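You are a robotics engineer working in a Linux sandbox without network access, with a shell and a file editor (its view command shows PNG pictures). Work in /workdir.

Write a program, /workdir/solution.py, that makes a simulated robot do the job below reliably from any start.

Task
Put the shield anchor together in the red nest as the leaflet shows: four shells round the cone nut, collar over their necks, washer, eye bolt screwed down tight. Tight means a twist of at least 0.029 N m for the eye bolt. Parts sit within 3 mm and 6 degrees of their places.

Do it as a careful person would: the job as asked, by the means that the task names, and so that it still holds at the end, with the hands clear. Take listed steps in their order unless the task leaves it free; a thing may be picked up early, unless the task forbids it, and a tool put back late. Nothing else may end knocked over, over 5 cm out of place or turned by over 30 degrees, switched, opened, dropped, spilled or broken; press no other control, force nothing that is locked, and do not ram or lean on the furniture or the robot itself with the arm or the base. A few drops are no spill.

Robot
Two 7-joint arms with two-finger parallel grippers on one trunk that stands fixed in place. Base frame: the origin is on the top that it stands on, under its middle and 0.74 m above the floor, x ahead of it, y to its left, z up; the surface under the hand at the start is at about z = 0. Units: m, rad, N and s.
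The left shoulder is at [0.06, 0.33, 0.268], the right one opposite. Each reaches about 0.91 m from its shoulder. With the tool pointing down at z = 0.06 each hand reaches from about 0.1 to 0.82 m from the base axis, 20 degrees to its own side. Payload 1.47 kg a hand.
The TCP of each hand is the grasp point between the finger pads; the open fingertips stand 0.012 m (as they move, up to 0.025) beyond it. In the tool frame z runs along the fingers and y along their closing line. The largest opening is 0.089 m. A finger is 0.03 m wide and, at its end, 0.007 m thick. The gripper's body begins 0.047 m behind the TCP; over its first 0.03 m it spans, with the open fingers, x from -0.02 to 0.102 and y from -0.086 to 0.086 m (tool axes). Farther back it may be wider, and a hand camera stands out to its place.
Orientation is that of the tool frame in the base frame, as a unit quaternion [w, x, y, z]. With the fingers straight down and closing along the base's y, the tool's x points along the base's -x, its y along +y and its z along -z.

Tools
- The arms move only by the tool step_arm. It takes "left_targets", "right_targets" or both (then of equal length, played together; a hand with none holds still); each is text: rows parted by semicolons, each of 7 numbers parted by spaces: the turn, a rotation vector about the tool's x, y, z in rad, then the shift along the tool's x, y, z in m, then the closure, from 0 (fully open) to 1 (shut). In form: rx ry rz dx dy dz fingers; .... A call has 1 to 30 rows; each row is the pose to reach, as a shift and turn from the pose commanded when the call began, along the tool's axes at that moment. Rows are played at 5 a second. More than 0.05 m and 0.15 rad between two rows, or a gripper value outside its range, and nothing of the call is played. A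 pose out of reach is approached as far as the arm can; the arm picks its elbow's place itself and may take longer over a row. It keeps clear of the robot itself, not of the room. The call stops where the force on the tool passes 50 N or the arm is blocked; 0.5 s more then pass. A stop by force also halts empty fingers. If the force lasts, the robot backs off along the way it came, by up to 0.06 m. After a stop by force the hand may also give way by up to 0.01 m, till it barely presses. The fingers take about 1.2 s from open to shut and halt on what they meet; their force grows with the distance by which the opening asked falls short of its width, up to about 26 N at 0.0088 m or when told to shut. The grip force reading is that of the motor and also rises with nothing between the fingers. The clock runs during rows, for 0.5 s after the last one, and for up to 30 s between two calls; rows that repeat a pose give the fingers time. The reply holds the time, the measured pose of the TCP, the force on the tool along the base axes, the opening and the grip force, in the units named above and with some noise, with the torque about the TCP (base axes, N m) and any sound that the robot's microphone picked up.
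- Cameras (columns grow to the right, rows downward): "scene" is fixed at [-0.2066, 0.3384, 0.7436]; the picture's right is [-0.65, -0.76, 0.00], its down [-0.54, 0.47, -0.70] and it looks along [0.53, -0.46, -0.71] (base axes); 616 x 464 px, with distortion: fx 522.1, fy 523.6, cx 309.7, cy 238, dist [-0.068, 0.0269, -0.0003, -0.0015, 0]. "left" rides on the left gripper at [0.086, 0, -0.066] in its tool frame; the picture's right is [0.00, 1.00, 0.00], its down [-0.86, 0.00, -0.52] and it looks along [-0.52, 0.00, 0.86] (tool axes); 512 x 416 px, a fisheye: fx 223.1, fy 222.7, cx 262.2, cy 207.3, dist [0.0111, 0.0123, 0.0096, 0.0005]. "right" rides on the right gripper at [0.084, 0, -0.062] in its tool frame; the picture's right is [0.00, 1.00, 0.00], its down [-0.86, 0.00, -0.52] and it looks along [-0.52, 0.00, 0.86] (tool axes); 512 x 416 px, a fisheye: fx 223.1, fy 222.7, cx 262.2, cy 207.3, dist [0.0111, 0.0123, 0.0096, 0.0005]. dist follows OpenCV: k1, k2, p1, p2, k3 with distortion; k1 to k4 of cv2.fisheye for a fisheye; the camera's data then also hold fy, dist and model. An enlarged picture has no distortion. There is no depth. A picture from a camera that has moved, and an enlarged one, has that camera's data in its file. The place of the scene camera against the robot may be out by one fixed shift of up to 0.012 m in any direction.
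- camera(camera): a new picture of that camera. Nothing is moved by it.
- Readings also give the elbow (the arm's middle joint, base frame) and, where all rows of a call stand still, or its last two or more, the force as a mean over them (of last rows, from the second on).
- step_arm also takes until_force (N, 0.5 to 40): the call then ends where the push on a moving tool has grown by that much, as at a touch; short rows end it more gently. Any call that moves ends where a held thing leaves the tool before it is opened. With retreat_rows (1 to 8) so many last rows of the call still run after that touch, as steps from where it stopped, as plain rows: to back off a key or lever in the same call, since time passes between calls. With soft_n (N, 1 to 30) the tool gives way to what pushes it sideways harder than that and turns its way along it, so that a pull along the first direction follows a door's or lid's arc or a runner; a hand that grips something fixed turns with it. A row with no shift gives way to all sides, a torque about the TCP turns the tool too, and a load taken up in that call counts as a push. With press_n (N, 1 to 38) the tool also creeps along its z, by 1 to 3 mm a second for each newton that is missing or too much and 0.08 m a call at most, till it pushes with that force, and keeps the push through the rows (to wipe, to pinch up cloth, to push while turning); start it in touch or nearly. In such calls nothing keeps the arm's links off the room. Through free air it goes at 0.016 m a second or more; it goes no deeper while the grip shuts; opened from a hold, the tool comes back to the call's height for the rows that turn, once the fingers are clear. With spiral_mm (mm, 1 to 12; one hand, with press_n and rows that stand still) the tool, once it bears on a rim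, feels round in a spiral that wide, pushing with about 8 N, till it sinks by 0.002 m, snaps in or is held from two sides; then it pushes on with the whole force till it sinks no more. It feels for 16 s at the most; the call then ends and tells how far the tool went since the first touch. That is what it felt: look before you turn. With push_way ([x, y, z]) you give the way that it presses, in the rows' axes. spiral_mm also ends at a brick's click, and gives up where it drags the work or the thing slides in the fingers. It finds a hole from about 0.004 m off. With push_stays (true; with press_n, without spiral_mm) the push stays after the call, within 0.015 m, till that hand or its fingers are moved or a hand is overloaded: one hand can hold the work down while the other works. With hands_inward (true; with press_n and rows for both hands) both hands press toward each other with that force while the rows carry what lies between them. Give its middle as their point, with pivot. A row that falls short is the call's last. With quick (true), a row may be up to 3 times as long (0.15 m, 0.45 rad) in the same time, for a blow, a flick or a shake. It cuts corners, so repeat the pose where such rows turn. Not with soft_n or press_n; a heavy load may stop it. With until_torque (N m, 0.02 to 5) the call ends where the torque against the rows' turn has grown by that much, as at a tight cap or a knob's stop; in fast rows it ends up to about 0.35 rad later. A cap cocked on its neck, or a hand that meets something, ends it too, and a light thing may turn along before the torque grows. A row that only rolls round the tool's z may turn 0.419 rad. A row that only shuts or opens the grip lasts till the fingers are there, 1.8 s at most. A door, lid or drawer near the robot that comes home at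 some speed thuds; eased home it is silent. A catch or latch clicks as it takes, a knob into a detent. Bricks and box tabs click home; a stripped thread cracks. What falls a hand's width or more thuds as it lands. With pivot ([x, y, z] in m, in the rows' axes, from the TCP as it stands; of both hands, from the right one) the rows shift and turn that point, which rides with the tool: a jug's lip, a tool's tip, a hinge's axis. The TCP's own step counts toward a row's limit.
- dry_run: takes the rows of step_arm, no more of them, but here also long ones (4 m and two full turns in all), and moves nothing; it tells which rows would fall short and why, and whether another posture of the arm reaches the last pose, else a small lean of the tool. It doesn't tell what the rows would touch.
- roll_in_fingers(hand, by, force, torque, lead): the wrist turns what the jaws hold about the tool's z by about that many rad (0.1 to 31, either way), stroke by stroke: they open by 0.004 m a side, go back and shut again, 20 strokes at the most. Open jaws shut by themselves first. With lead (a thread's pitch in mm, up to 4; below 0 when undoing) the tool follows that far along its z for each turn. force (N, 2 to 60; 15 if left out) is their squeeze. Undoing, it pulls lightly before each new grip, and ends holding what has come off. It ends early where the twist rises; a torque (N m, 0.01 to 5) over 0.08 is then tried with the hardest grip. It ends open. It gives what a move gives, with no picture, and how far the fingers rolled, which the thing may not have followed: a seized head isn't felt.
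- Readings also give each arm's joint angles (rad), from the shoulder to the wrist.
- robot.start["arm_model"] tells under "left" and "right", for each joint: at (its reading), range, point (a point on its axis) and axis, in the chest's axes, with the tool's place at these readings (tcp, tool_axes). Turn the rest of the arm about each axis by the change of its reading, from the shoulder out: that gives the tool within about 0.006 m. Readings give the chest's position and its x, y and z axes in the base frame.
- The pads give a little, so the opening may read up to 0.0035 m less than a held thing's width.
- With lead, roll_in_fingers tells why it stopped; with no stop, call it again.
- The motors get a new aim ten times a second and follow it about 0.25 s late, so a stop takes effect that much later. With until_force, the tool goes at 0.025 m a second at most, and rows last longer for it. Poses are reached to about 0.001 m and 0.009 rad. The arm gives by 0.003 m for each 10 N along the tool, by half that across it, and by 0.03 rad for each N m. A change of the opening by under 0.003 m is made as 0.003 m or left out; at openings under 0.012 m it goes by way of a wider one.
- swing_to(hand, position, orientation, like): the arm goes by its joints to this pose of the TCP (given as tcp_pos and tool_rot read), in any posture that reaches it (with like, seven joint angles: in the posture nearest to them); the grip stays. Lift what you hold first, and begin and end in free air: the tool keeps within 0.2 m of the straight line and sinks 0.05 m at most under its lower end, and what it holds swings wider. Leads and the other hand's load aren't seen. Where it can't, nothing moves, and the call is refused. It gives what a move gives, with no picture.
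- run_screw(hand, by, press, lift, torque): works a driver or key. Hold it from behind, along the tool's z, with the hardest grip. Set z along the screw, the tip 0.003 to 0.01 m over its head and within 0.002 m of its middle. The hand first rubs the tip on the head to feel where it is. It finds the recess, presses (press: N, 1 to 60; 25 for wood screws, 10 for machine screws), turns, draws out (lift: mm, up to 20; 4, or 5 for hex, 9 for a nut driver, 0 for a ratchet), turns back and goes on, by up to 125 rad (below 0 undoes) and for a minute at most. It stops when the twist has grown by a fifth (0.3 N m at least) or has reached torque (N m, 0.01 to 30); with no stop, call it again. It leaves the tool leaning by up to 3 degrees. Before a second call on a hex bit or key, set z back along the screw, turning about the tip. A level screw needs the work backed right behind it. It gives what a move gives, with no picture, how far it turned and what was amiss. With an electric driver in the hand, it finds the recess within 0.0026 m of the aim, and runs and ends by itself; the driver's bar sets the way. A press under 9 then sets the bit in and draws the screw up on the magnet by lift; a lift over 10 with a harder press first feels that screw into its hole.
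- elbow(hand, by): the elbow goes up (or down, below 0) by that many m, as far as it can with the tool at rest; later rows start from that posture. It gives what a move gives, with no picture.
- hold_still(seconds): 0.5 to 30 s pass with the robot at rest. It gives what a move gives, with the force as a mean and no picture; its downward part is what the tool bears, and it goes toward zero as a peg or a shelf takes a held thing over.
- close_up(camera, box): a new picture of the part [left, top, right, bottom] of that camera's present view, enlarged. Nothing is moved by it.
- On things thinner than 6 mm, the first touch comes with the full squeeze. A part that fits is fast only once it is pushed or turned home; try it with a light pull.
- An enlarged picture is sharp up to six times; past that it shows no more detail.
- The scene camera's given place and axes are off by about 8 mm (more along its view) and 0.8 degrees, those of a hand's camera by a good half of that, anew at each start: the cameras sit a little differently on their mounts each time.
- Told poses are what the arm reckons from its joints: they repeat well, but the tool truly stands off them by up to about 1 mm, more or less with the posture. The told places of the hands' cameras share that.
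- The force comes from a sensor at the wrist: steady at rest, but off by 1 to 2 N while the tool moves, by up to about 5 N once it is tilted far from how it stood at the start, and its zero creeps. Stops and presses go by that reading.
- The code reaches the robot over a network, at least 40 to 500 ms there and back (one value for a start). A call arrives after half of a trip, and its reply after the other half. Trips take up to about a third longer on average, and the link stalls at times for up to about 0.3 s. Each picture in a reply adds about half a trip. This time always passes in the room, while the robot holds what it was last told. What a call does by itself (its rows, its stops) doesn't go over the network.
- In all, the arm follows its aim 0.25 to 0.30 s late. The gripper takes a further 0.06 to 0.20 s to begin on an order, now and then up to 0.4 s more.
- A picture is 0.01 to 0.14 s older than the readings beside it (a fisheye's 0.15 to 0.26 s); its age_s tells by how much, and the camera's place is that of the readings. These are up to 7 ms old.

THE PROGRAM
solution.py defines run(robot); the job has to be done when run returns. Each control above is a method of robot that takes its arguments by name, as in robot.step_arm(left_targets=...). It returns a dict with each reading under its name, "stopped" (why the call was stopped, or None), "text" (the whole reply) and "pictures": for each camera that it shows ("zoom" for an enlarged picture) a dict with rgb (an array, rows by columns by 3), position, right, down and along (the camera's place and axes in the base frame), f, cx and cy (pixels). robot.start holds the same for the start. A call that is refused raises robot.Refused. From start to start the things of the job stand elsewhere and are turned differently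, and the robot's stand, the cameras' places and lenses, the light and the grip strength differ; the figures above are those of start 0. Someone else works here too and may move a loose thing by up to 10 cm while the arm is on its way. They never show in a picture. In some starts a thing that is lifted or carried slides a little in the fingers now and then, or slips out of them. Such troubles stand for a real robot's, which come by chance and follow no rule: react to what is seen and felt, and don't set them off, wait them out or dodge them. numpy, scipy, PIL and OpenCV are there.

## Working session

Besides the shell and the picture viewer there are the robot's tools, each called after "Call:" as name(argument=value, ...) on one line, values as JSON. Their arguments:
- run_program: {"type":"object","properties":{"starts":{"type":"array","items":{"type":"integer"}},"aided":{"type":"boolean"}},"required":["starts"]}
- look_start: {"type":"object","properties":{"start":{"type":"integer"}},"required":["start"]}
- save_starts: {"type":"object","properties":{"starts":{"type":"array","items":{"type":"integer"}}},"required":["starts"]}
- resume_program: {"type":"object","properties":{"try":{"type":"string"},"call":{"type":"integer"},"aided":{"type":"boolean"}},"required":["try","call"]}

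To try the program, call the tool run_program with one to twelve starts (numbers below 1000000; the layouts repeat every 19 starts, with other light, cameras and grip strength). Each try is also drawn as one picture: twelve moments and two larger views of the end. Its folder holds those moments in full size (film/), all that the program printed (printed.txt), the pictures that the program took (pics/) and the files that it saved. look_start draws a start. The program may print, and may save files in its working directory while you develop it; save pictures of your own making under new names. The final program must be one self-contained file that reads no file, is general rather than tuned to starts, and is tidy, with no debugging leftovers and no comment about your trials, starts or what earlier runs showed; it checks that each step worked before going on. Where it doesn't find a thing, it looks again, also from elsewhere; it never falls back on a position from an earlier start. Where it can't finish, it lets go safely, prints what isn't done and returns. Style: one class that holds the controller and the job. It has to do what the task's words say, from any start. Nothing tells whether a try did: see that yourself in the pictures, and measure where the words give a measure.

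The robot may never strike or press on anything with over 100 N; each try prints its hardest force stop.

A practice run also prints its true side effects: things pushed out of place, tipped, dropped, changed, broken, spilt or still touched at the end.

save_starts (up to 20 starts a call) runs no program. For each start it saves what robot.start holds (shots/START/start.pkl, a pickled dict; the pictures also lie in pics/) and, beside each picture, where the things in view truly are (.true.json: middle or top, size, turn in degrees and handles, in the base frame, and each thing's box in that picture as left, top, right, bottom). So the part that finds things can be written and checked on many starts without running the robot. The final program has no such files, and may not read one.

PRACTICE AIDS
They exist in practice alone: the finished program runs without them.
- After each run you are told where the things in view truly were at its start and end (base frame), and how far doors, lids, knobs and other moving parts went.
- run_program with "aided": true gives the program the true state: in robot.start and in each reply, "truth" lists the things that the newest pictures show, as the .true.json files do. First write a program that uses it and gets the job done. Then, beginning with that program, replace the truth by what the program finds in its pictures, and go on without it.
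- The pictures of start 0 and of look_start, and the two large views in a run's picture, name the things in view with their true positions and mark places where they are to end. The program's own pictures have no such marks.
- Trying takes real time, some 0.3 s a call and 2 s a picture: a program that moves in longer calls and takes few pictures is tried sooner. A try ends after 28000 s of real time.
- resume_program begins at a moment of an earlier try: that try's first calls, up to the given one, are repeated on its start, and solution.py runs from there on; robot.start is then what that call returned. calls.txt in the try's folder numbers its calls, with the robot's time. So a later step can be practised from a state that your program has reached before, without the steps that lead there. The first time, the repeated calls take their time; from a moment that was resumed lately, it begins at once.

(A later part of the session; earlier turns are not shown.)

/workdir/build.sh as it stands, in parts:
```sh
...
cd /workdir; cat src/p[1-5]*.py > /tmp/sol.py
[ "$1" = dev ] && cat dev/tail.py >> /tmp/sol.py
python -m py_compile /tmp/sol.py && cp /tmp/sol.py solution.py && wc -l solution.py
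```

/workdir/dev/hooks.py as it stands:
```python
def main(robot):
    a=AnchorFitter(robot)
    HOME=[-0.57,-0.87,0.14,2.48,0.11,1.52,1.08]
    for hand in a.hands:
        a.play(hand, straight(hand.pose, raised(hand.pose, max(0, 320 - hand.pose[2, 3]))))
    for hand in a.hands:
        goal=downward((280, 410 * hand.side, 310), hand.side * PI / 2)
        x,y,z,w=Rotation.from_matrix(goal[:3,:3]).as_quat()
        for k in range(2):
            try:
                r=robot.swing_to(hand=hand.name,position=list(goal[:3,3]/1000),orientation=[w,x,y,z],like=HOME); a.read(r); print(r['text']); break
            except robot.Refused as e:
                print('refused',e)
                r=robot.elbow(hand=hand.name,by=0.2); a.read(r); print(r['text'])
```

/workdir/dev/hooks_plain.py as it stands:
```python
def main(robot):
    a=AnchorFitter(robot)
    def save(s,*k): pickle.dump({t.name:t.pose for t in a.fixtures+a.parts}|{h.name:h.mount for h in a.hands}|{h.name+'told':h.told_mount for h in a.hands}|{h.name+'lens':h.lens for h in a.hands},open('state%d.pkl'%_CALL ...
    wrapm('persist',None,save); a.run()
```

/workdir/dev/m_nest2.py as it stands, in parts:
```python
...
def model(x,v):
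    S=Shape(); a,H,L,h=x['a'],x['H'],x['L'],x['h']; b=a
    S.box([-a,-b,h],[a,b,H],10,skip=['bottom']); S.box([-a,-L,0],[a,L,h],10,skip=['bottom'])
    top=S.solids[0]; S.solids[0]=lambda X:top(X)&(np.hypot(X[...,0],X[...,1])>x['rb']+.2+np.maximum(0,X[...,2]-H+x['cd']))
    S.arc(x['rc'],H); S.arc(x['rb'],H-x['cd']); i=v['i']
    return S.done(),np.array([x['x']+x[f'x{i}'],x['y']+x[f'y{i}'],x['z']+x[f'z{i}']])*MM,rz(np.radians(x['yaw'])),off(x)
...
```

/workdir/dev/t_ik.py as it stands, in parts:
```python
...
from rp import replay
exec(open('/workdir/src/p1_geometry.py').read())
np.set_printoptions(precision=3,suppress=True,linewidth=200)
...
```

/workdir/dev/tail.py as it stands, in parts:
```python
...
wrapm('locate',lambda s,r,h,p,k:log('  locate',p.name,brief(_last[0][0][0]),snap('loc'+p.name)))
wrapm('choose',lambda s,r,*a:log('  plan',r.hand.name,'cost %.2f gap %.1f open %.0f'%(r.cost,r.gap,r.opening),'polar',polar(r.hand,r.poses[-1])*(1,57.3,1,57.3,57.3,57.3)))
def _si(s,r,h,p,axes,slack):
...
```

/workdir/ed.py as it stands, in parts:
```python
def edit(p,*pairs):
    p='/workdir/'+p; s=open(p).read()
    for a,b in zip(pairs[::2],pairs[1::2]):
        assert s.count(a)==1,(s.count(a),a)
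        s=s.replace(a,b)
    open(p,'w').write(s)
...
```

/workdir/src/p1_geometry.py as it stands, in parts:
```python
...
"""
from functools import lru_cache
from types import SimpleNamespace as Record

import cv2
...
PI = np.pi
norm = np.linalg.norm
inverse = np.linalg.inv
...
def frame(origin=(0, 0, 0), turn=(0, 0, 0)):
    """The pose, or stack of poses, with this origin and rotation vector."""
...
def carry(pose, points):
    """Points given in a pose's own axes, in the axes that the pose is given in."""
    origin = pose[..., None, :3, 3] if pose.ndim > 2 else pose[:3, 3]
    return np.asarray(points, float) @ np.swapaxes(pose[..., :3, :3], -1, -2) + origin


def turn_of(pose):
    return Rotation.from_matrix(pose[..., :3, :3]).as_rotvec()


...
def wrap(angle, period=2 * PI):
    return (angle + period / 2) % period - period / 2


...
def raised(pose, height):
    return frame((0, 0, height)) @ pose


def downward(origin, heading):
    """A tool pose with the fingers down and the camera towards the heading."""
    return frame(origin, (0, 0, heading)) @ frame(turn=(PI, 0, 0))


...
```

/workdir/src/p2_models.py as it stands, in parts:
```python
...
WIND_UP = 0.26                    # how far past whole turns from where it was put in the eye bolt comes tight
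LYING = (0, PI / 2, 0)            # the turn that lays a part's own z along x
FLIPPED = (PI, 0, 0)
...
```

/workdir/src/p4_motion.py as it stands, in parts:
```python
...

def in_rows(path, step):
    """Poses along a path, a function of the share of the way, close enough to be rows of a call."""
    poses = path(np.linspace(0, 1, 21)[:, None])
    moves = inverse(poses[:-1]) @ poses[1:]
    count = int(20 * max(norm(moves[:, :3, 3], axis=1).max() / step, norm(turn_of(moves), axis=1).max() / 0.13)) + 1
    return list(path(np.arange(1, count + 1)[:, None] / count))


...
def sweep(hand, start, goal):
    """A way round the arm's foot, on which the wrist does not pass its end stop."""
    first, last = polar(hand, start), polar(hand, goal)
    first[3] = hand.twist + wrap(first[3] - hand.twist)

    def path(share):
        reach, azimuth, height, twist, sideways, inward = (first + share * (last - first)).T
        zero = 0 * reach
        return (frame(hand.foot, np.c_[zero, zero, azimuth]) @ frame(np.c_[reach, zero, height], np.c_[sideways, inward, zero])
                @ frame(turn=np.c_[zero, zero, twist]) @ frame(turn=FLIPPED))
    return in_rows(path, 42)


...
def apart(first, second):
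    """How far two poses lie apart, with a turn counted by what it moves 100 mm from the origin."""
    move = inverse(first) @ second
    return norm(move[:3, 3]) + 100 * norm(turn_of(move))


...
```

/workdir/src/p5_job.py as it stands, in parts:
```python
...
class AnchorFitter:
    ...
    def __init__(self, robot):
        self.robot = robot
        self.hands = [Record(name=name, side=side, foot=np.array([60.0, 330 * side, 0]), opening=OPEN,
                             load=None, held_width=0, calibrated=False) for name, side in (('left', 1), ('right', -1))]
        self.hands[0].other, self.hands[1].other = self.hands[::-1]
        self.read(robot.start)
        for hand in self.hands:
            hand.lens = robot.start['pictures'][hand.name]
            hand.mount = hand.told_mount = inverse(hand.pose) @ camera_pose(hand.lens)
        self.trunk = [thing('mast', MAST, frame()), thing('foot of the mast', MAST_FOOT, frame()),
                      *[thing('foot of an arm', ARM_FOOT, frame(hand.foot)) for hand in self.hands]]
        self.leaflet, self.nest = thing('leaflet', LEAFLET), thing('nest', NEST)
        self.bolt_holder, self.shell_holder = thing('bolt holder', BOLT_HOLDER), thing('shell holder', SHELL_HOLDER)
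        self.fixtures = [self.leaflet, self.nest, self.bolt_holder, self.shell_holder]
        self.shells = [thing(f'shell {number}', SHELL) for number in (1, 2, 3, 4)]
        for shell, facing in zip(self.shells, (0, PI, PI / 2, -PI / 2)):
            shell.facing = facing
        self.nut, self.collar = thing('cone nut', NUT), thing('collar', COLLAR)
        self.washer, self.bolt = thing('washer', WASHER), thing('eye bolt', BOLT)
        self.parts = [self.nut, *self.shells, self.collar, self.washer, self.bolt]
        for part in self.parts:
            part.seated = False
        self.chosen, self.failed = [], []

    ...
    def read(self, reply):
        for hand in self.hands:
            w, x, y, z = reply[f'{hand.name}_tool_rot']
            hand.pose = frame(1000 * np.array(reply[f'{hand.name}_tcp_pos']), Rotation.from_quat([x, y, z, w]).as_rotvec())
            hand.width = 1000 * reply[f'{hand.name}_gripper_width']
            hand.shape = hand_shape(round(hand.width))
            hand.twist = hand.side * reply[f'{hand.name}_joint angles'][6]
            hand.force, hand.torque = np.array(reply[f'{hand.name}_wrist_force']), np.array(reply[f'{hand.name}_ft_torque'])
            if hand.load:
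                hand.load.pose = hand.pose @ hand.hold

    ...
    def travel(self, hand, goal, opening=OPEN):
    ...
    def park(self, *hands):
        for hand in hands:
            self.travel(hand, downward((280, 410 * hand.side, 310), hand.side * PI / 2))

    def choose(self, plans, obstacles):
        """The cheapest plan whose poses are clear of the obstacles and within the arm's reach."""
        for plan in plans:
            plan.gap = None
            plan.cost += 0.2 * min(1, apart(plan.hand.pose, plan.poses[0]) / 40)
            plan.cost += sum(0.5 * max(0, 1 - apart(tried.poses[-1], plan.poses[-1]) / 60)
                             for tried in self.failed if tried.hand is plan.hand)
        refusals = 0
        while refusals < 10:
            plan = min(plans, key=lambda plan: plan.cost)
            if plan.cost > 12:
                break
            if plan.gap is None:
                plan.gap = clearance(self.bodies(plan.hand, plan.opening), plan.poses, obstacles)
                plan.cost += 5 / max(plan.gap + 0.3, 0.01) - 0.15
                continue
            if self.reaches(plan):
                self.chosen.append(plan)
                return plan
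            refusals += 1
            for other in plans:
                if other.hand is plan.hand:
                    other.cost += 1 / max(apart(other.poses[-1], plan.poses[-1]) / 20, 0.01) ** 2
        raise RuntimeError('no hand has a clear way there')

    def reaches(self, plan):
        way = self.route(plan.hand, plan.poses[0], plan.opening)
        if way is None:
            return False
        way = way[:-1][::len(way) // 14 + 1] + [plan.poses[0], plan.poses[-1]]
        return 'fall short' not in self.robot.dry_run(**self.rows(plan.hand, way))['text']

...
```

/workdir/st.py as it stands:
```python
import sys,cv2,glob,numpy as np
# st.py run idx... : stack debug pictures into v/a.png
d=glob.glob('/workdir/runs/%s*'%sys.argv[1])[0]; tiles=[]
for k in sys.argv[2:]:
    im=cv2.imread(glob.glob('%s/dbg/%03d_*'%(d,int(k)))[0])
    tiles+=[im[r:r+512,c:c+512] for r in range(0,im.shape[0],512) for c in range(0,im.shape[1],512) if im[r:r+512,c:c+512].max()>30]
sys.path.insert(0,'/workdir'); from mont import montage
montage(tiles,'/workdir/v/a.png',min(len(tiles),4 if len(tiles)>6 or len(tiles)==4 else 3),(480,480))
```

```bash
cd /workdir; cp dev/hooks_plain.py dev/hooks.py; python - <<'E'
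from ed import *
edit('src/p1_geometry.py','from functools import lru_cache\n','from functools import lru_cache\nfrom itertools import accumulate\n')
edit('src/p2_models.py',"LYING = (0, PI / 2, 0) ","""ELBOW_ROOM = 480.0                # how far out to its side an elbow may go with no fear of a wall
HOME = (-0.57, -0.87, 0.14, 2.48, 0.11, 1.52, 1.08)   # the joint angles of a parked arm, its elbow tucked in
LYING = (0, PI / 2, 0) """)
edit('src/p4_motion.py','''def in_rows(path, step):''','''def arm_of(model, chest):
    """The arm's joints and its tool in the base frame, at the joint angles that the model names."""
    tool = frame(1000 * np.add(model['tcp'], chest))
    tool[:3, :3] = np.transpose(model['tool_axes'])
    return Record(angles=np.array(model['at']), points=1000 * np.add(model['point'], chest),
                  axes=np.array(model['axis']), tool=tool)


def elbow_swing(hand, poses):
    """How far out to its side the elbow goes, as the arm follows the poses with the least turn of its joints."""
    arm, angles, farthest = hand.arm, hand.joints, 0
    for pose in [*poses, poses[-1]]:
        turns = frame(arm.points, arm.axes * (angles - arm.angles)[:, None]) @ frame(-arm.points)
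        links = np.array(list(accumulate(turns, np.matmul)))
        points, axes = carry(links, arm.points[:, None])[:, 0], np.einsum('nij,nj->ni', links[:, :3, :3], arm.axes)
        forearm = points[4] + axes[4] * np.dot(points[3] - points[4], axes[4])
        farthest = max(farthest, hand.side * points[3, 1], hand.side * forearm[1])
        tool = links[-1] @ arm.tool
        slopes = np.c_[np.cross(axes, tool[:3, 3] - points), axes].T
        wanted = np.r_[(pose - tool)[:3, 3], turn_of(pose @ inverse(tool))]
        angles = angles + np.clip(np.linalg.lstsq(slopes, wanted, rcond=None)[0], -0.4, 0.4)
    return farthest


def parked(hand):
    return downward((280, 410 * hand.side, 310), hand.side * PI / 2)


def in_rows(path, step):''')
edit('src/p5_job.py',
"""            hand.lens = robot.start['pictures'][hand.name]
""","""            hand.arm = arm_of(robot.start['arm_model'][hand.name], robot.start['chest position'])
            hand.lens = robot.start['pictures'][hand.name]
""",
"""            hand.twist = hand.side * reply[f'{hand.name}_joint angles'][6]
""","""            hand.joints = np.array(reply[f'{hand.name}_joint angles'])
""",
"""            self.travel(hand, downward((280, 410 * hand.side, 310), hand.side * PI / 2))
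""","""            self.travel(hand, parked(hand))
            if norm(hand.joints - HOME) > 0.3:
                self.swing_home(hand)

    def swing_home(self, hand):
        \"\"\"Parks a hand that is in free air, by its joints, so that the elbow ends tucked in.\"\"\"
        goal = parked(hand)
        turn = np.roll(Rotation.from_matrix(goal[:3, :3]).as_quat(), 1)
        try:
            self.read(self.robot.swing_to(hand=hand.name, position=list(goal[:3, 3] / 1000),
                                          orientation=list(turn), like=list(HOME)))
        except self.robot.Refused as refusal:
            print(f'The {hand.name} arm keeps its posture: {refusal}')
""",
"""            plan.gap = None
""","""            plan.gap = plan.swing = None
""",
"""                continue
            if self.reaches(plan):
                self.chosen.append(plan)
                return plan
            refusals += 1
            for other in plans:
                if other.hand is plan.hand:
                    other.cost += 1 / max(apart(other.poses[-1], plan.poses[-1]) / 20, 0.01) ** 2
""","""            elif plan.swing is None:
                plan.swing = elbow_swing(plan.hand, sweep(plan.hand, plan.hand.pose, plan.poses[0]) + plan.poses)
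                plan.cost += np.clip((plan.swing - ELBOW_ROOM) / 20, 0, 2.8) ** 2
            elif self.reaches(plan):
                self.chosen.append(plan)
                return plan
            else:
                refusals += 1
                for other in plans:
                    if other.hand is plan.hand:
                        other.cost += 1 / max(apart(other.poses[-1], plan.poses[-1]) / 20, 0.01) ** 2
""",
"""raised(hand.pose, max(0, 320 - hand.pose[2, 3]))))
""","""raised(hand.pose, max(0, 320 - hand.pose[2, 3]))))
            for hand in self.hands:
                self.swing_home(hand)
""")
edit('src/p4_motion.py',"    first[3] = hand.twist + wrap(first[3] - hand.twist)\n","    wrist = hand.side * hand.joints[6]\n    first[3] = wrist + wrap(first[3] - wrist)\n")
edit('dev/tail.py',"'cost %.2f gap %.1f open %.0f'%(r.cost,r.gap,r.opening)","'cost %.2f gap %.1f elbow %.0f open %.0f'%(r.cost,r.gap,r.swing,r.opening)")
E
grep -n "twist" src/p5_job.py | head; ./build.sh dev; grep -n -E "TROUBLE|RECOVER|touched|INSTALL|stop:|dry:" runs/023_start1/log.txt | cut -c1-170 | head -70
```

```text
488:        twist = STROKE[0] - (STROKE[0] + azimuth - heading_of(self.bolt.pose[:, 0])) % PI
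489:        return downward(centre, azimuth + twist)
515:    def roll_to(hand, twist):
516:        return helix(hand.pose, polar(hand, hand.pose)[3] - twist, 0, 0.4)
519:        """Turns the eye clockwise, stroke by stroke, and tells the twist felt at the end of the last."""
549:        twists = []
551:            twists.append(self.turn_eye(hand, 0.45, press=press))
552:            if len(twists) >= 3 and np.median(twists[-3:]) > 2 * TIGHT:
559:        for twist in np.linspace(STROKE[1], STROKE[0], 4):
560:            self.play(hand, self.roll_to(hand, twist))
1489 solution.py
1:    2 #2 INSTALL cone nut
29:  148 #72    stop: stopped in row 16 (left hand): the force on the tool changed by as much as was asked; the commanded pose now lies on the
30:  148 #72   touched; to go [-0.4  0.2 -2.8] tcp z 62.4
34:  151 #76 INSTALL shell 1
47:  212 #118 INSTALL shell 2
60:  274 #159 INSTALL shell 3
62:  295 #165    stop: stopped in row 4 (left hand): the arm was blocked (forearm on something outside); the commanded pose is now the measured
63:  295 #165 TROUBLE in play : the left arm was stopped: stopped in row 4 (left hand): the arm was blocked (forearm on something outside); the commanded pose is now the 
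64:  295 #165 RECOVER shell 3 False
66:  297 #166 INSTALL shell 3
83:  383 #199    stop: stopped in row 4 (left hand): the arm was blocked (forearm on something outside); the commanded pose is now the measured
84:  383 #199 TROUBLE in play : the left arm was stopped: stopped in row 4 (left hand): the arm was blocked (forearm on something outside); the commanded pose is now the 
85:  383 #199 RECOVER shell 3 False
87:  385 #200 INSTALL shell 3
104:  469 #233    stop: stopped in row 5 (left hand): the arm was blocked (forearm on something outside); the commanded pose is now the measured
105:  469 #233 TROUBLE in play : the left arm was stopped: stopped in row 5 (left hand): the arm was blocked (forearm on something outside); the commanded pose is now the
106:  469 #233 RECOVER shell 3 True
108:  470 #234 INSTALL shell 3
125:  555 #267    stop: stopped in row 5 (left hand): the arm was blocked (forearm on something outside); the commanded pose is now the measured
126:  555 #267 TROUBLE in play : the left arm was stopped: stopped in row 5 (left hand): the arm was blocked (forearm on something outside); the commanded pose is now the
127:  555 #267 RECOVER shell 3 False
129:  557 #268 INSTALL shell 3
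146:  641 #301    stop: stopped in row 6 (left hand): the arm was blocked (forearm on something outside); the commanded pose is now the measured
147:  641 #301 TROUBLE in play : the left arm was stopped: stopped in row 6 (left hand): the arm was blocked (forearm on something outside); the commanded pose is now the
148:  641 #301 RECOVER shell 3 False
150:  644 #302 INSTALL shell 3
169:  733 #342    stop: stopped in row 2 (left hand): the arm was blocked (forearm on something outside); the commanded pose is now the measured
170:  733 #342   touched; to go [ -1.8   0.3 -34.4] tcp z 167.9
171:  733 #342 TROUBLE in take : the fingers met something on the way to the shell 3 
172:  733 #342 RECOVER shell 3 True
174:  735 #343 INSTALL shell 3
192:  816 #379    dry: right hand would fall short: row 2 (row 2: the arm would meet the other arm; short by 0.046 m and 0.017 rad; another posture of the arm reaches the
193:  816 #379 TROUBLE in choose : no hand has a clear way there 
194:  816 #379 RECOVER shell 3 False
196:  819 #380 INSTALL shell 3
224:  944 #450 INSTALL shell 4
237: 1011 #493 INSTALL collar
250: 1074 #531 INSTALL washer
263: 1132 #567 INSTALL eye bolt
265: 1146 #571    stop: stopped in row 7 (left hand): the arm was blocked; the commanded pose is now the measured one
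266: 1146 #571 TROUBLE in play : the left arm was stopped: stopped in row 7 (left hand): the arm was blocked; the commanded pose is now the measured one 
267: 1146 #571 RECOVER eye bolt False
269: 1148 #572 INSTALL eye bolt
271: 1153 #574    stop: stopped in row 6 (left hand): the arm was blocked (forearm on something outside); the commanded pose is now the measured
272: 1153 #574 TROUBLE in play : the left arm was stopped: stopped in row 6 (left hand): the arm was blocked (forearm on something outside); the commanded pose is now the
273: 1153 #574 RECOVER eye bolt False
278: 1161 #583 INSTALL eye bolt
280: 1174 #586    stop: stopped in row 8 (left hand): the arm was blocked (forearm on something outside); the commanded pose is now the measured
281: 1174 #586 TROUBLE in play : the left arm was stopped: stopped in row 8 (left hand): the arm was blocked (forearm on something outside); the commanded pose is now the
282: 1174 #586 RECOVER eye bolt True
287: 1183 #595 INSTALL eye bolt
289: 1196 #598    stop: stopped in row 11 (left hand): the arm was blocked (forearm on something outside); the commanded pose is now the measure
290: 1196 #598 TROUBLE in play : the left arm was stopped: stopped in row 11 (left hand): the arm was blocked (forearm on something outside); the commanded pose is now th
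291: 1196 #598 RECOVER eye bolt False
296: 1204 #607 INSTALL eye bolt
298: 1218 #610    stop: stopped in row 13 (left hand): the arm was blocked (forearm on something outside); the commanded pose is now the measure
299: 1218 #610 TROUBLE in play : the left arm was stopped: stopped in row 13 (left hand): the arm was blocked (forearm on something outside); the commanded pose is now th
300: 1218 #610 RECOVER eye bolt False
305: 1227 #619 INSTALL eye bolt
307: 1242 #622    stop: stopped in row 16 (left hand): the arm was blocked (forearm on something outside); the commanded pose is now the measure
308: 1242 #622 TROUBLE in play : the left arm was stopped: stopped in row 16 (left hand): the arm was blocked (forearm on something outside); the commanded pose is now th
309: 1242 #622 RECOVER eye bolt True
314: 1251 #631 INSTALL eye bolt
316: 1266 #634    stop: stopped in row 18 (left hand): the arm was blocked (forearm on something outside); the commanded pose is now the measure
317: 1266 #634 TROUBLE in play : the left arm was stopped: stopped in row 18 (left hand): the arm was blocked (forearm on something outside); the commanded pose is now th
318: 1266 #634 RECOVER eye bolt False
323: 1276 #643 INSTALL eye bolt
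344: 1384 #688    stop: stopped in row 13 (left hand): the arm was blocked (forearm on something outside); the commanded pose is now the measure
345: 1384 #688 TROUBLE in play : the left arm was stopped: stopped in row 13 (left hand): the arm was blocked (forearm on something outside); the commanded pose is now th
346: 1384 #688 TROUBLE in persist : the eye bolt gives trouble again and again 
```

```bash
cd /workdir; for s in 0 8 10 12 18; do echo == $s; grep -n -B7 -A3 -E "TROUBLE" runs/023_start$s/log.txt | cut -c1-190 | grep -v tops; done
```

```text
== 0
90-  404 #244   plan right cost 1.38 gap 30.0 open 89 polar [340.6  23.8 271.2 -83.8  -0.    0. ]
91-  408 #248   sight shell 4 [263.8 -20.1  61.7] tilt(0.3 -0.7 +1) hd-90 m0.83/346 nest [264.2  -6.2  -0.3] tilt(0.1 -0.0 +1) hd-0 m0.78/451 slid [ 0.2 -0.3  1.7 -0.6  0.6 -0.1] [25]
93-  423 #256   release left [264.7  -5.   28. ] tilt(-0.1 -0.2 +1) hd-90 m0.83/346 F [0.2 0.1 0.7]
94-  426 #261   sight shell 4 [264.7  -7.   18. ] tilt(0.2 0.2 +1) hd-89 m0.86/297 nest [264.5  -6.6  -0.4] tilt(0.1 -0.0 +1) hd-0 m0.79/445  [26]
96-  426 #261 INSTALL collar
97:  437 #263 TROUBLE in choose : no hand has a clear way there 
98-  437 #263 RECOVER collar False
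99-  437 #264   plan left cost 1.39 gap 30.0 open 89 polar [346.4 -25.7 271.2  85.7  -0.   -0. ]
100-  440 #266   plan right cost 1.38 gap 30.0 open 89 polar [340.8  23.7 271.2 -83.7  -0.    0. ]
== 8
15-   57 #40    shell 2 [449.9 255.8  13.8] tilt(0.1 0.3 +1) hd-146 m0.00/0
16-   57 #40    shell 3 [357.7 270.3  13.9] tilt(-0.2 -0.1 +1) hd-145 m0.00/0
17-   57 #40    shell 4 [393.9 217.4  13.8] tilt(0.1 0.1 +1) hd-145 m0.00/0
18-   57 #40    collar [ 247.5 -495.7   17.3] tilt(-0.5 50.7 -1) hd91 m0.00/0
19-   57 #40    washer [ 232.4 -169.9   22.8] tilt(0.1 0.2 +1) hd-66 m0.00/0
20-   57 #40    eye bolt [374.5  55.3  17.5] tilt(-34.9 -55.1 +0) hd-125 m0.00/0
21-   98 #43   plan right cost 0.88 gap 30.0 open 41 polar [173.5 -96.1  29.2 104.3  -1.5  14.4]
22:  103 #45 TROUBLE in locate : the cone nut is not where it was [5]
23-  103 #45 RECOVER cone nut False
24-  103 #45   release right  F [ 0.1  0.2 -0.3]
25-  105 #46 INSTALL cone nut
--
58-  234 #109 INSTALL shell 1
59-  243 #113   plan left cost 1.34 gap 30.0 open 20 polar [347.3  -4.3 121.6 128.4  -0.3  -0. ]
60-  246 #116   locate shell 1 [413.7 309.3  14. ] tilt(-0.1 -0.8 +1) hd-144 m0.82/273 [14]
61-  246 #117   plan left cost 1.26 gap 30.0 open 20 polar [347.5  -4.5 121.6 130.1   0.8  -0. ]
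62-  254 #124   locate shell 1 [414.5 308.8  14.1] tilt(-0.5 -0.7 +1) hd-143 m0.76/254 [15]
63-  262 #130    stop: stopped in row 8 (left hand): the held thing left the tool; the commanded pose is now the measured one
64:  262 #130 TROUBLE in play : the shell 1 slipped out of the left hand 
65-  262 #130 RECOVER shell 1 False
66-  262 #130   release left  F [ 0.   0.2 -0.2]
67-  265 #132 INSTALL shell 1
--
162-  698 #406 INSTALL eye bolt
163-  708 #409   plan left cost 0.77 gap 14.4 open 30 polar [420.7 -38.6  35.  -84.2 -18.3  12.7]
164-  717 #412   locate eye bolt [373.4  55.1  17.1] tilt(-35.6 -54.4 +0) hd-126 m0.72/195 [42]
165-  717 #413   plan left cost 0.63 gap 12.9 open 30 polar [420.1 -38.7  35.2 -84.6 -17.2  13. ]
166-  728 #419    stop: stopped in row 3 (left hand): the force on the tool changed by as much as was asked; the commanded pose now lies on the 
167-  728 #419   touched; to go [-3.  -0.5 -8.5] tcp z 45.5
168:  728 #419 TROUBLE in take : the fingers met something on the way to the eye bolt 
169-  728 #419 RECOVER eye bolt False
170-  728 #419   release left  F [-0.1  1.   0.8]
171-  730 #420 INSTALL eye bolt
== 10
108-  517 #295   plan left cost 0.17 gap 30.0 open 0 polar [421.4 -52.8 130.7  82.7  -0.   -0. ]
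109-  521 #297   plan right cost 1.36 gap 30.0 open 89 polar [387.6  20.9 271.2 -80.9  -0.    0. ]
110-  524 #301   sight washer [314.1  -5.1 134.9] tilt(0.7 0.9 +1) hd-15 m0.96/122 nest [313.7  -4.3  -0.2] tilt(0.1 0.0 +1) hd0 m0.78/471 slid [-1.4 -0.3 -0.9 -0.9  0.5  0.1] [31]
112-  534 #305   release left [314.8  -4.5 109.7] tilt(-0.3 0.2 +1) hd-15 m0.96/122 F [-1.1  0.3  2.2]
113-  537 #310   sight washer [316.2  -4.2 110.9] tilt(-0.2 -1.3 +1) hd-13 m0.81/328 nest [314.2  -4.7  -0.4] tilt(0.1 0.0 +1) hd0 m0.77/485  [32]
115:  537 #310 TROUBLE in put_in : the washer does not sit right 
116-  537 #310 RECOVER washer False
117-  537 #310   release left  F [-0.4  0.1 -0.1]
118-  550 #314   plan left cost 1.37 gap 30.0 open 89 polar [391.  -22.3 271.2  82.3  -0.   -0. ]
== 12
84-  401 #237   release left [265.6  44.3  28. ] tilt(0.1 -0.1 +1) hd-90 m0.83/351 F [-0.6 -0.1 -0.4]
85-  404 #242   sight shell 4 [265.4  44.3  17.4] tilt(0.2 -0.0 +1) hd-88 m0.85/304 nest [265.3  44.8  -0. ] tilt(0.2 -0.1 +1) hd0 m0.76/456  [23]
87-  404 #242 INSTALL collar
88-  415 #245   plan left cost 0.57 gap 24.9 open 41 polar [399.  -88.1  30.8  39.7 -12.9  15.4]
89-  423 #248   locate collar [ 72.2 -68.9   0.3] tilt(0.0 -1.4 +1) hd2 m0.76/169 [24]
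90-  423 #249   plan left cost 0.45 gap 23.8 open 41 polar [400.3 -88.2  30.8  45.  -14.2  15.6]
91:  434 #255 TROUBLE in locate : the collar is not where it was [25]
92-  434 #255 RECOVER collar False
93-  434 #255   release left  F [-0.8  0.3  0.2]
94-  437 #256 INSTALL collar
--
135-  610 #350 INSTALL eye bolt
136-  622 #353   plan left cost 0.72 gap 10.2 open 30 polar [391.9 -64.7  37.3  30.8  18.   -2.2]
137-  628 #355   locate eye bolt [243.9 -30.8  18. ] tilt(58.7 -31.1 +0) hd-31 m0.54/188 [36]
138-  628 #356   plan left cost 0.59 gap 10.2 open 30 polar [392.8 -64.9  36.9  31.2  19.3  -4. ]
139-  640 #362    stop: stopped in row 5 (left hand): the force on the tool changed by as much as was asked; the commanded pose now lies on the 
140-  640 #362   touched; to go [ 1.1  0.6 -4.8] tcp z 43.5
141:  640 #362 TROUBLE in take : the fingers met something on the way to the eye bolt 
142-  640 #362 RECOVER eye bolt False
143-  640 #362   release left  F [-0.7  0.1  0.9]
144-  642 #363 INSTALL eye bolt
--
157-  689 #384    washer [267.3  45.8 111.3] tilt(-0.4 -0.4 +1) hd-106 m0.81/305
158-  689 #384    eye bolt [245.1 -29.4  17.9] tilt(57.8 -30.9 +0) hd-31 m0.00/0
159-  712 #387   plan right cost 0.88 gap 10.9 open 30 polar [348.7  61.   38.1 -95.4  -9.8 -13.4]
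160-  717 #389   locate eye bolt [245.3 -29.9  17.5] tilt(57.9 -30.2 +0) hd-31 m0.65/188 [38]
161-  717 #390   plan right cost 0.70 gap 11.2 open 30 polar [348.2  60.8  38.2 -94.8  -7.9 -13.5]
162-  728 #395    stop: stopped in row 4 (right hand): the force on the tool changed by as much as was asked; the commanded pose now lies on the
163-  728 #395   touched; to go [ 1.9  1.1 -6.5] tcp z 46.7
164:  728 #395 TROUBLE in take : the fingers met something on the way to the eye bolt 
165-  728 #395 RECOVER eye bolt False
166-  728 #395   release right  F [-1.  -0.7  0. ]
167-  730 #396 INSTALL eye bolt
== 18
19-   62 #40    shell 4 [237.  173.6  13.7] tilt(-0.0 0.1 +1) hd157 m0.00/0
20-   62 #40    collar [ 243.8 -192.2    0.1] tilt(-0.1 0.0 +1) hd5 m0.00/0
21-   62 #40    washer [  89.3 -205.8   22.8] tilt(0.0 0.1 +1) hd-71 m0.00/0
22-   62 #40    eye bolt [ -35.8 -147.6   17.8] tilt(-72.1 17.9 +0) hd162 m0.00/0
23-   98 #43   plan right cost 1.03 gap 30.0 open 34 polar [119.1   9.5  53.4  -6.2   2.1  19.9]
24-  103 #45   locate cone nut [ 178.7 -308.    -0.3] tilt(0.0 0.1 +1) hd2 m0.90/164 [5]
25-  103 #46   plan right cost 0.83 gap 30.0 open 34 polar [121.4  10.5  53.4  -8.2   2.8  19.9]
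26:  112 #52 TROUBLE in locate : the cone nut is not where it was [6]
27-  112 #52 RECOVER cone nut False
28-  112 #52   release right  F [-0.6  0.1 -0.6]
29-  115 #53 INSTALL cone nut
```

```bash
cd /workdir; sed -n 1,60p runs/023_start8/log.txt | cut -c1-190; sed -n 166,215p runs/023_start8/log.txt | cut -c1-190; python st.py 023_start8 42 
```

```text
    2 #2 INSTALL cone nut
    2 #2 survey for cone nut
   23 #10   cal left 0.93 [ 2.8  2.7  2.5 -0.5  0.3 -0.3]
   32 #15   cal right 0.92 [  2.    8.9 -11.3   0.2  -0.1  -0.3]
   57 #34    search NUT [  35.6 -499.9   13. ] tilt(77.2 11.3 +0) hd11 m0.56/163 M0.87 [1]
   57 #34    search COLLAR [ 247.5 -495.7   17.3] tilt(-0.5 50.7 -1) hd91 m0.60/145 M0.91 [2]
   57 #34    search NUT [  35.7 -499.3   13.2] tilt(81.8 8.0 +0) hd8 m0.55/162 M0.84 [3]
   57 #40    search BOLT [374.5  55.3  17.5] tilt(-34.9 -55.1 +0) hd-125 m0.67/405 M1.40 [4]
   57 #40    leaflet [506.9  40.    0. ] tilt(0.0 -0.0 +1) hd1 m0.00/0
   57 #40    nest [314.9  94.9  -0.2] tilt(-0.0 -0.0 +1) hd0 m0.75/536
   57 #40    bolt holder [ 251.2 -123.9   -0.2] tilt(-0.0 -0.1 +1) hd-66 m0.86/398
   57 #40    shell holder [395.9 257.6  -0.1] tilt(0.0 -0.1 +1) hd-145 m0.87/352
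   57 #40    cone nut [  35.7 -499.3   13.2] tilt(81.8 8.0 +0) hd8 m0.00/0
   57 #40    shell 1 [413.6 308.7  13.9] tilt(-0.0 0.2 +1) hd-146 m0.00/0
   57 #40    shell 2 [449.9 255.8  13.8] tilt(0.1 0.3 +1) hd-146 m0.00/0
   57 #40    shell 3 [357.7 270.3  13.9] tilt(-0.2 -0.1 +1) hd-145 m0.00/0
   57 #40    shell 4 [393.9 217.4  13.8] tilt(0.1 0.1 +1) hd-145 m0.00/0
   57 #40    collar [ 247.5 -495.7   17.3] tilt(-0.5 50.7 -1) hd91 m0.00/0
   57 #40    washer [ 232.4 -169.9   22.8] tilt(0.1 0.2 +1) hd-66 m0.00/0
   57 #40    eye bolt [374.5  55.3  17.5] tilt(-34.9 -55.1 +0) hd-125 m0.00/0
   98 #43   plan right cost 0.88 gap 30.0 open 41 polar [173.5 -96.1  29.2 104.3  -1.5  14.4]
  103 #45 TROUBLE in locate : the cone nut is not where it was [5]
  103 #45 RECOVER cone nut False
  103 #45   release right  F [ 0.1  0.2 -0.3]
  105 #46 INSTALL cone nut
  105 #46 survey for cone nut
  151 #70    search BOLT [ 101.1 -491.6   17.5] tilt(-85.9 -3.9 +0) hd-176 m0.36/197 M0.60 
  151 #70    search NUT [  35.9 -498.3   13.5] tilt(82.4 3.2 +0) hd3 m0.46/163 M0.75 [6]
  151 #70    search COLLAR [  49.7 -491.    13.2] tilt(-14.9 -75.1 +0) hd-105 m0.43/154 M0.75 
  151 #72    search NUT [197.2 144.1   0.1] tilt(-0.0 0.0 +1) hd-3 m0.78/331 M1.66 [7]
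  151 #72    search COLLAR [197.3 144.   12. ] tilt(0.0 -0.0 -1) hd-1 m0.35/312 M1.01 
  151 #74    search COLLAR [260.8  77.1  -0.2] tilt(0.1 0.0 +1) hd1 m0.81/337 M1.85 [8]
  151 #76    search BOLT [374.4  55.1  17.4] tilt(-34.9 -55.1 +0) hd-125 m0.67/405 M1.40 [9]
  151 #76    leaflet [506.9  40.1   0. ] tilt(-0.0 -0.0 +1) hd1 m0.00/0
  151 #76    nest [314.9  95.   -0.1] tilt(-0.0 -0.0 +1) hd0 m0.74/536
  151 #76    bolt holder [ 251.2 -124.    -0.3] tilt(-0.1 -0.0 +1) hd-65 m0.86/398
  151 #76    shell holder [395.8 257.5  -0. ] tilt(0.0 0.0 +1) hd-145 m0.86/352
  151 #76    cone nut [197.2 144.1   0.1] tilt(-0.0 0.0 +1) hd-3 m0.00/0
  151 #76    shell 1 [413.6 308.6  13.9] tilt(-0.0 0.3 +1) hd-146 m0.00/0
  151 #76    shell 2 [449.9 255.7  13.9] tilt(0.1 0.4 +1) hd-146 m0.00/0
  151 #76    shell 3 [357.7 270.3  14. ] tilt(-0.3 -0.0 +1) hd-145 m0.00/0
  151 #76    shell 4 [393.8 217.4  14. ] tilt(0.0 0.1 +1) hd-145 m0.00/0
  151 #76    collar [260.8  77.1  -0.2] tilt(0.1 0.0 +1) hd1 m0.00/0
  151 #76    washer [ 232.3 -170.    22.7] tilt(0.0 0.3 +1) hd-65 m0.00/0
  151 #76    eye bolt [374.4  55.1  17.4] tilt(-34.9 -55.1 +0) hd-125 m0.00/0
  191 #79   plan right cost 0.23 gap 30.0 open 34 polar [493.6  73.9  50.   -2.   -0.    0. ]
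  198 #82   locate cone nut [198.9 142.4   0.1] tilt(-0.0 -0.1 +1) hd-1 m0.93/168 [10]
  198 #83   plan right cost 0.06 gap 30.0 open 34 polar [492.3  73.6  50.1   0.1  -0.   -0.1]
  208 #89   locate cone nut [198.2 142.6   0.1] tilt(0.0 -0.3 +1) hd-2 m0.94/162 [11]
  217 #96   took cone nut top right w19.2
  217 #97   plan right cost 0.21 gap 30.0 open 0 polar [495.5  59.1  62.4 -74.   -0.    0. ]
  222 #99   plan left cost 1.31 gap 30.0 open 89 polar [365.7  -7.7 221.2  67.7  -0.   -0. ]
  224 #102   sight cone nut [316.2  93.8  58.7] tilt(0.0 -0.0 +1) hd-92 m0.82/236 nest [314.5  93.9   0.3] tilt(-0.0 -0.0 +1) hd-0 m0.79/447 slid [ 1.8  1.5  0.4  0.1  0.2 -2. ] [12]
  224 #102       tops
  231 #105   release right [315.   94.2  13. ] tilt(-0.3 -0.1 +1) hd-90 m0.82/236 F [-0.7 -1.7  4.9]
  234 #109   sight cone nut [314.4  94.   12.8] tilt(0.3 0.1 +1) hd-91 m0.94/174 nest [314.4  93.8   0.5] tilt(-0.1 -0.0 +1) hd-0 m0.81/415  [13]
  234 #109       tops
  234 #109 INSTALL shell 1
  243 #113   plan left cost 1.34 gap 30.0 open 20 polar [347.3  -4.3 121.6 128.4  -0.3  -0. ]
  246 #116   locate shell 1 [413.7 309.3  14. ] tilt(-0.1 -0.8 +1) hd-144 m0.82/273 [14]
  728 #419    stop: stopped in row 3 (left hand): the force on the tool changed by as much as was asked; the commanded pose now lies on the 
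  728 #419   touched; to go [-3.  -0.5 -8.5] tcp z 45.5
  728 #419 TROUBLE in take : the fingers met something on the way to the eye bolt 
  728 #419 RECOVER eye bolt False
  728 #419   release left  F [-0.1  1.   0.8]
  730 #420 INSTALL eye bolt
  730 #420 survey for eye bolt
  778 #443    search BOLT [373.1  55.3  17.5] tilt(-34.8 -55.2 +0) hd-125 m0.64/405 M1.35 [43]
  778 #443    leaflet [507.1  40.    0. ] tilt(-0.0 -0.0 +1) hd1 m0.00/0
  778 #443    nest [315.1  94.4   1.5] tilt(-0.1 0.1 +1) hd0 m0.68/424
  778 #443    bolt holder [ 251.4 -124.1   -0.2] tilt(0.0 0.0 +1) hd-65 m0.56/78
  778 #443    shell holder [395.8 257.7  -0.1] tilt(0.0 0.0 +1) hd-145 m0.86/172
  778 #443    cone nut [311.9  95.8  13.6] tilt(0.2 -0.3 +1) hd-91 m0.00/0
  778 #443    shell 1 [313.4  93.6  18.8] tilt(0.1 -0.7 +1) hd7 m0.85/124
  778 #443    shell 2 [313.1  94.5  19. ] tilt(0.7 0.2 +1) hd-173 m0.90/87
  778 #443    shell 3 [314.3  95.2  19.6] tilt(0.6 -0.0 +1) hd88 m0.82/136
  778 #443    shell 4 [312.6  95.5  18.5] tilt(0.4 -0.1 +1) hd-83 m0.82/103
  778 #443    collar [314.7  94.5 101.7] tilt(-0.4 -0.4 +1) hd-165 m0.63/113
  778 #443    washer [315.9  94.9 113. ] tilt(-0.9 -0.3 +1) hd74 m0.85/306
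  778 #443    eye bolt [373.1  55.3  17.5] tilt(-34.8 -55.2 +0) hd-125 m0.00/0
  800 #446   plan left cost 1.23 gap 19.1 open 30 polar [422.  -38.6  30.6 -86.2  -2.   28.6]
  810 #449   locate eye bolt [372.5  57.   17.3] tilt(-35.3 -54.7 +0) hd-125 m0.77/185 [44]
  810 #450   plan left cost 1.04 gap 18.8 open 30 polar [420.6 -38.5  30.7 -86.6  -0.9  28.6]
  821 #457   locate eye bolt [373.9  56.9  17.4] tilt(-34.8 -55.2 +0) hd-125 m0.67/174 [45]
  831 #464   took eye bolt side left w15.2
  831 #465   plan left cost 0.88 gap 30.0 open 0 polar [422.5 -39.9 200.  -57.5 -75.9 -48.3]
  836 #467   plan right cost 0.41 gap 13.5 open 27 polar [406.2  40.7 278.4 -17.6  -0.    0. ]
  841 #471   locate eye bolt [368.2 -64.  222. ] tilt(0.5 -1.0 +1) hd23 m0.84/296 [46]
  841 #472   plan right cost 0.18 gap 16.4 open 27 polar [406.8  40.6 280.9 -17.4   1.1  -0.2]
  849 #480   locate eye bolt [368.4 -63.9 221.4] tilt(0.7 -0.9 +1) hd23 m0.86/265 [47]
  856 #485   release left [368.5 -64.7 221.5] tilt(0.7 -1.1 +1) hd23 m0.00/0 F [ 1.8  0.  -2.7]
  859 #487   took eye bolt top right w12.6
  867 #490   plan right cost 0.30 gap 30.0 open 0 polar [495.9  59.  187.9 -44.1  -0.    0. ]
  870 #492   plan left cost 1.31 gap 30.0 open 89 polar [365.9  -7.6 271.2  67.6  -0.   -0. ]
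  872 #497   sight eye bolt [316.1  93.2 218.8] tilt(-0.9 -0.2 +1) hd15 m0.87/365 nest [314.8  93.9   0.9] tilt(-0.0 -0.0 +1) hd0 m0.82/644 slid [-0.2 -1.3  0.8  0.1 -0.7 -0.5] [48]
  872 #497       tops [-2.8  0.4 47.6]/1.00 [  8.   -0.9 109.8]/0.58 [ -8.1  -0.8 110.2]/0.81 [  0.6   8.6 110.5]/0.80 [ -1.4  -9.4 109.5]/0.59 [  0.7  -0.7 112.7]/0.76 [  1.7   0.  114.9]/0
  887 #502   release right [314.7  93.8 128.5] tilt(-0.0 0.1 +1) hd15 m0.87/365 F [0.1 0.1 1.7]
  891 #508   sight eye bolt [315.2  93.7 128.1] tilt(-0.4 -0.1 +1) hd15 m0.71/360 nest [315.3  93.8   0.7] tilt(-0.1 -0.1 +1) hd0 m0.64/741  [49]
  891 #508       tops [-2.9  0.3 47.7]/1.00 [  7.7  -0.9 109.8]/0.80 [ -8.8  -0.6 110.3]/0.97 [  0.8   9.1 110.5]/0.80 [ -1.5  -9.5 109.6]/0.60 [  0.1  -0.1 112.7]/0.72 [ -0.2  -0.4 115.2]/0
  903 #512   plan left cost 0.22 gap 30.0 open 75 polar [347.8 -42.8 187.   58.2  -0.   -0. ]
  907 #516   sight eye bolt [314.2  95.7 128.4] tilt(0.4 0.1 +1) hd16 m0.88/265 nest [314.9  95.7   0.8] tilt(-0.1 -0.0 +1) hd0 m0.81/501  [50]
  907 #516       tops [-3.2  0.8 47.7]/0.83 [  7.2  -1.  109.9]/0.84 [ -8.9  -0.6 110.2]/0.00 [  0.3   9.1 110.5]/0.93 [ -1.7  -9.2 109.5]/0.50 [ -0.4  -0.  112.7]/0.90 [ -0.5   0.2 115.2]/0
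  907 #516   GAP 12.14
  912 #520   sight eye bolt [313.9  95.4 127.9] tilt(0.6 0.1 +1) hd16 m0.87/229 nest [314.8  95.6   0.6] tilt(-0.1 -0.0 +1) hd0 m0.81/440  [51]
  912 #520       tops [-3.1  0.8 47.8]/1.00 [ 10.4   0.6 109.6]/0.61 [ -8.9  -0.6 110.3]/0.00 [  0.3   9.1 110.7]/0.87 [ -1.4  -9.8 109.6]/0.90 [ -0.4  -0.  112.9]/0.77 [ -0.4   0.3 115.3]/0
  912 #520   GAP 11.83
  980 #548   turned 1170 (2.0,) {} twist 0.0 F [ 0.1  0.  -0.4]
  980 #551   sight eye bolt [314.8  95.2 122.2] tilt(-0.3 0.4 +1) hd-74 m0.88/238 nest [315.1  95.9   0.5] tilt(-0.1 -0.0 +1) hd0 m0.95/275  [52]
  980 #551       tops [-3.3  0.8 47.9]/0.83 [ 11.4   2.8 109.5]/0.53 [-10.3  -0.2 110.3]/0.83 [  0.4   9.1 110.7]/0.00 [  0.6 -14.4 109.1]/0.54 [ -0.7  -0.7 112.9]/0.48 [ -0.1  -0.2 115.3]/0
  980 #551   GAP 6.21
```

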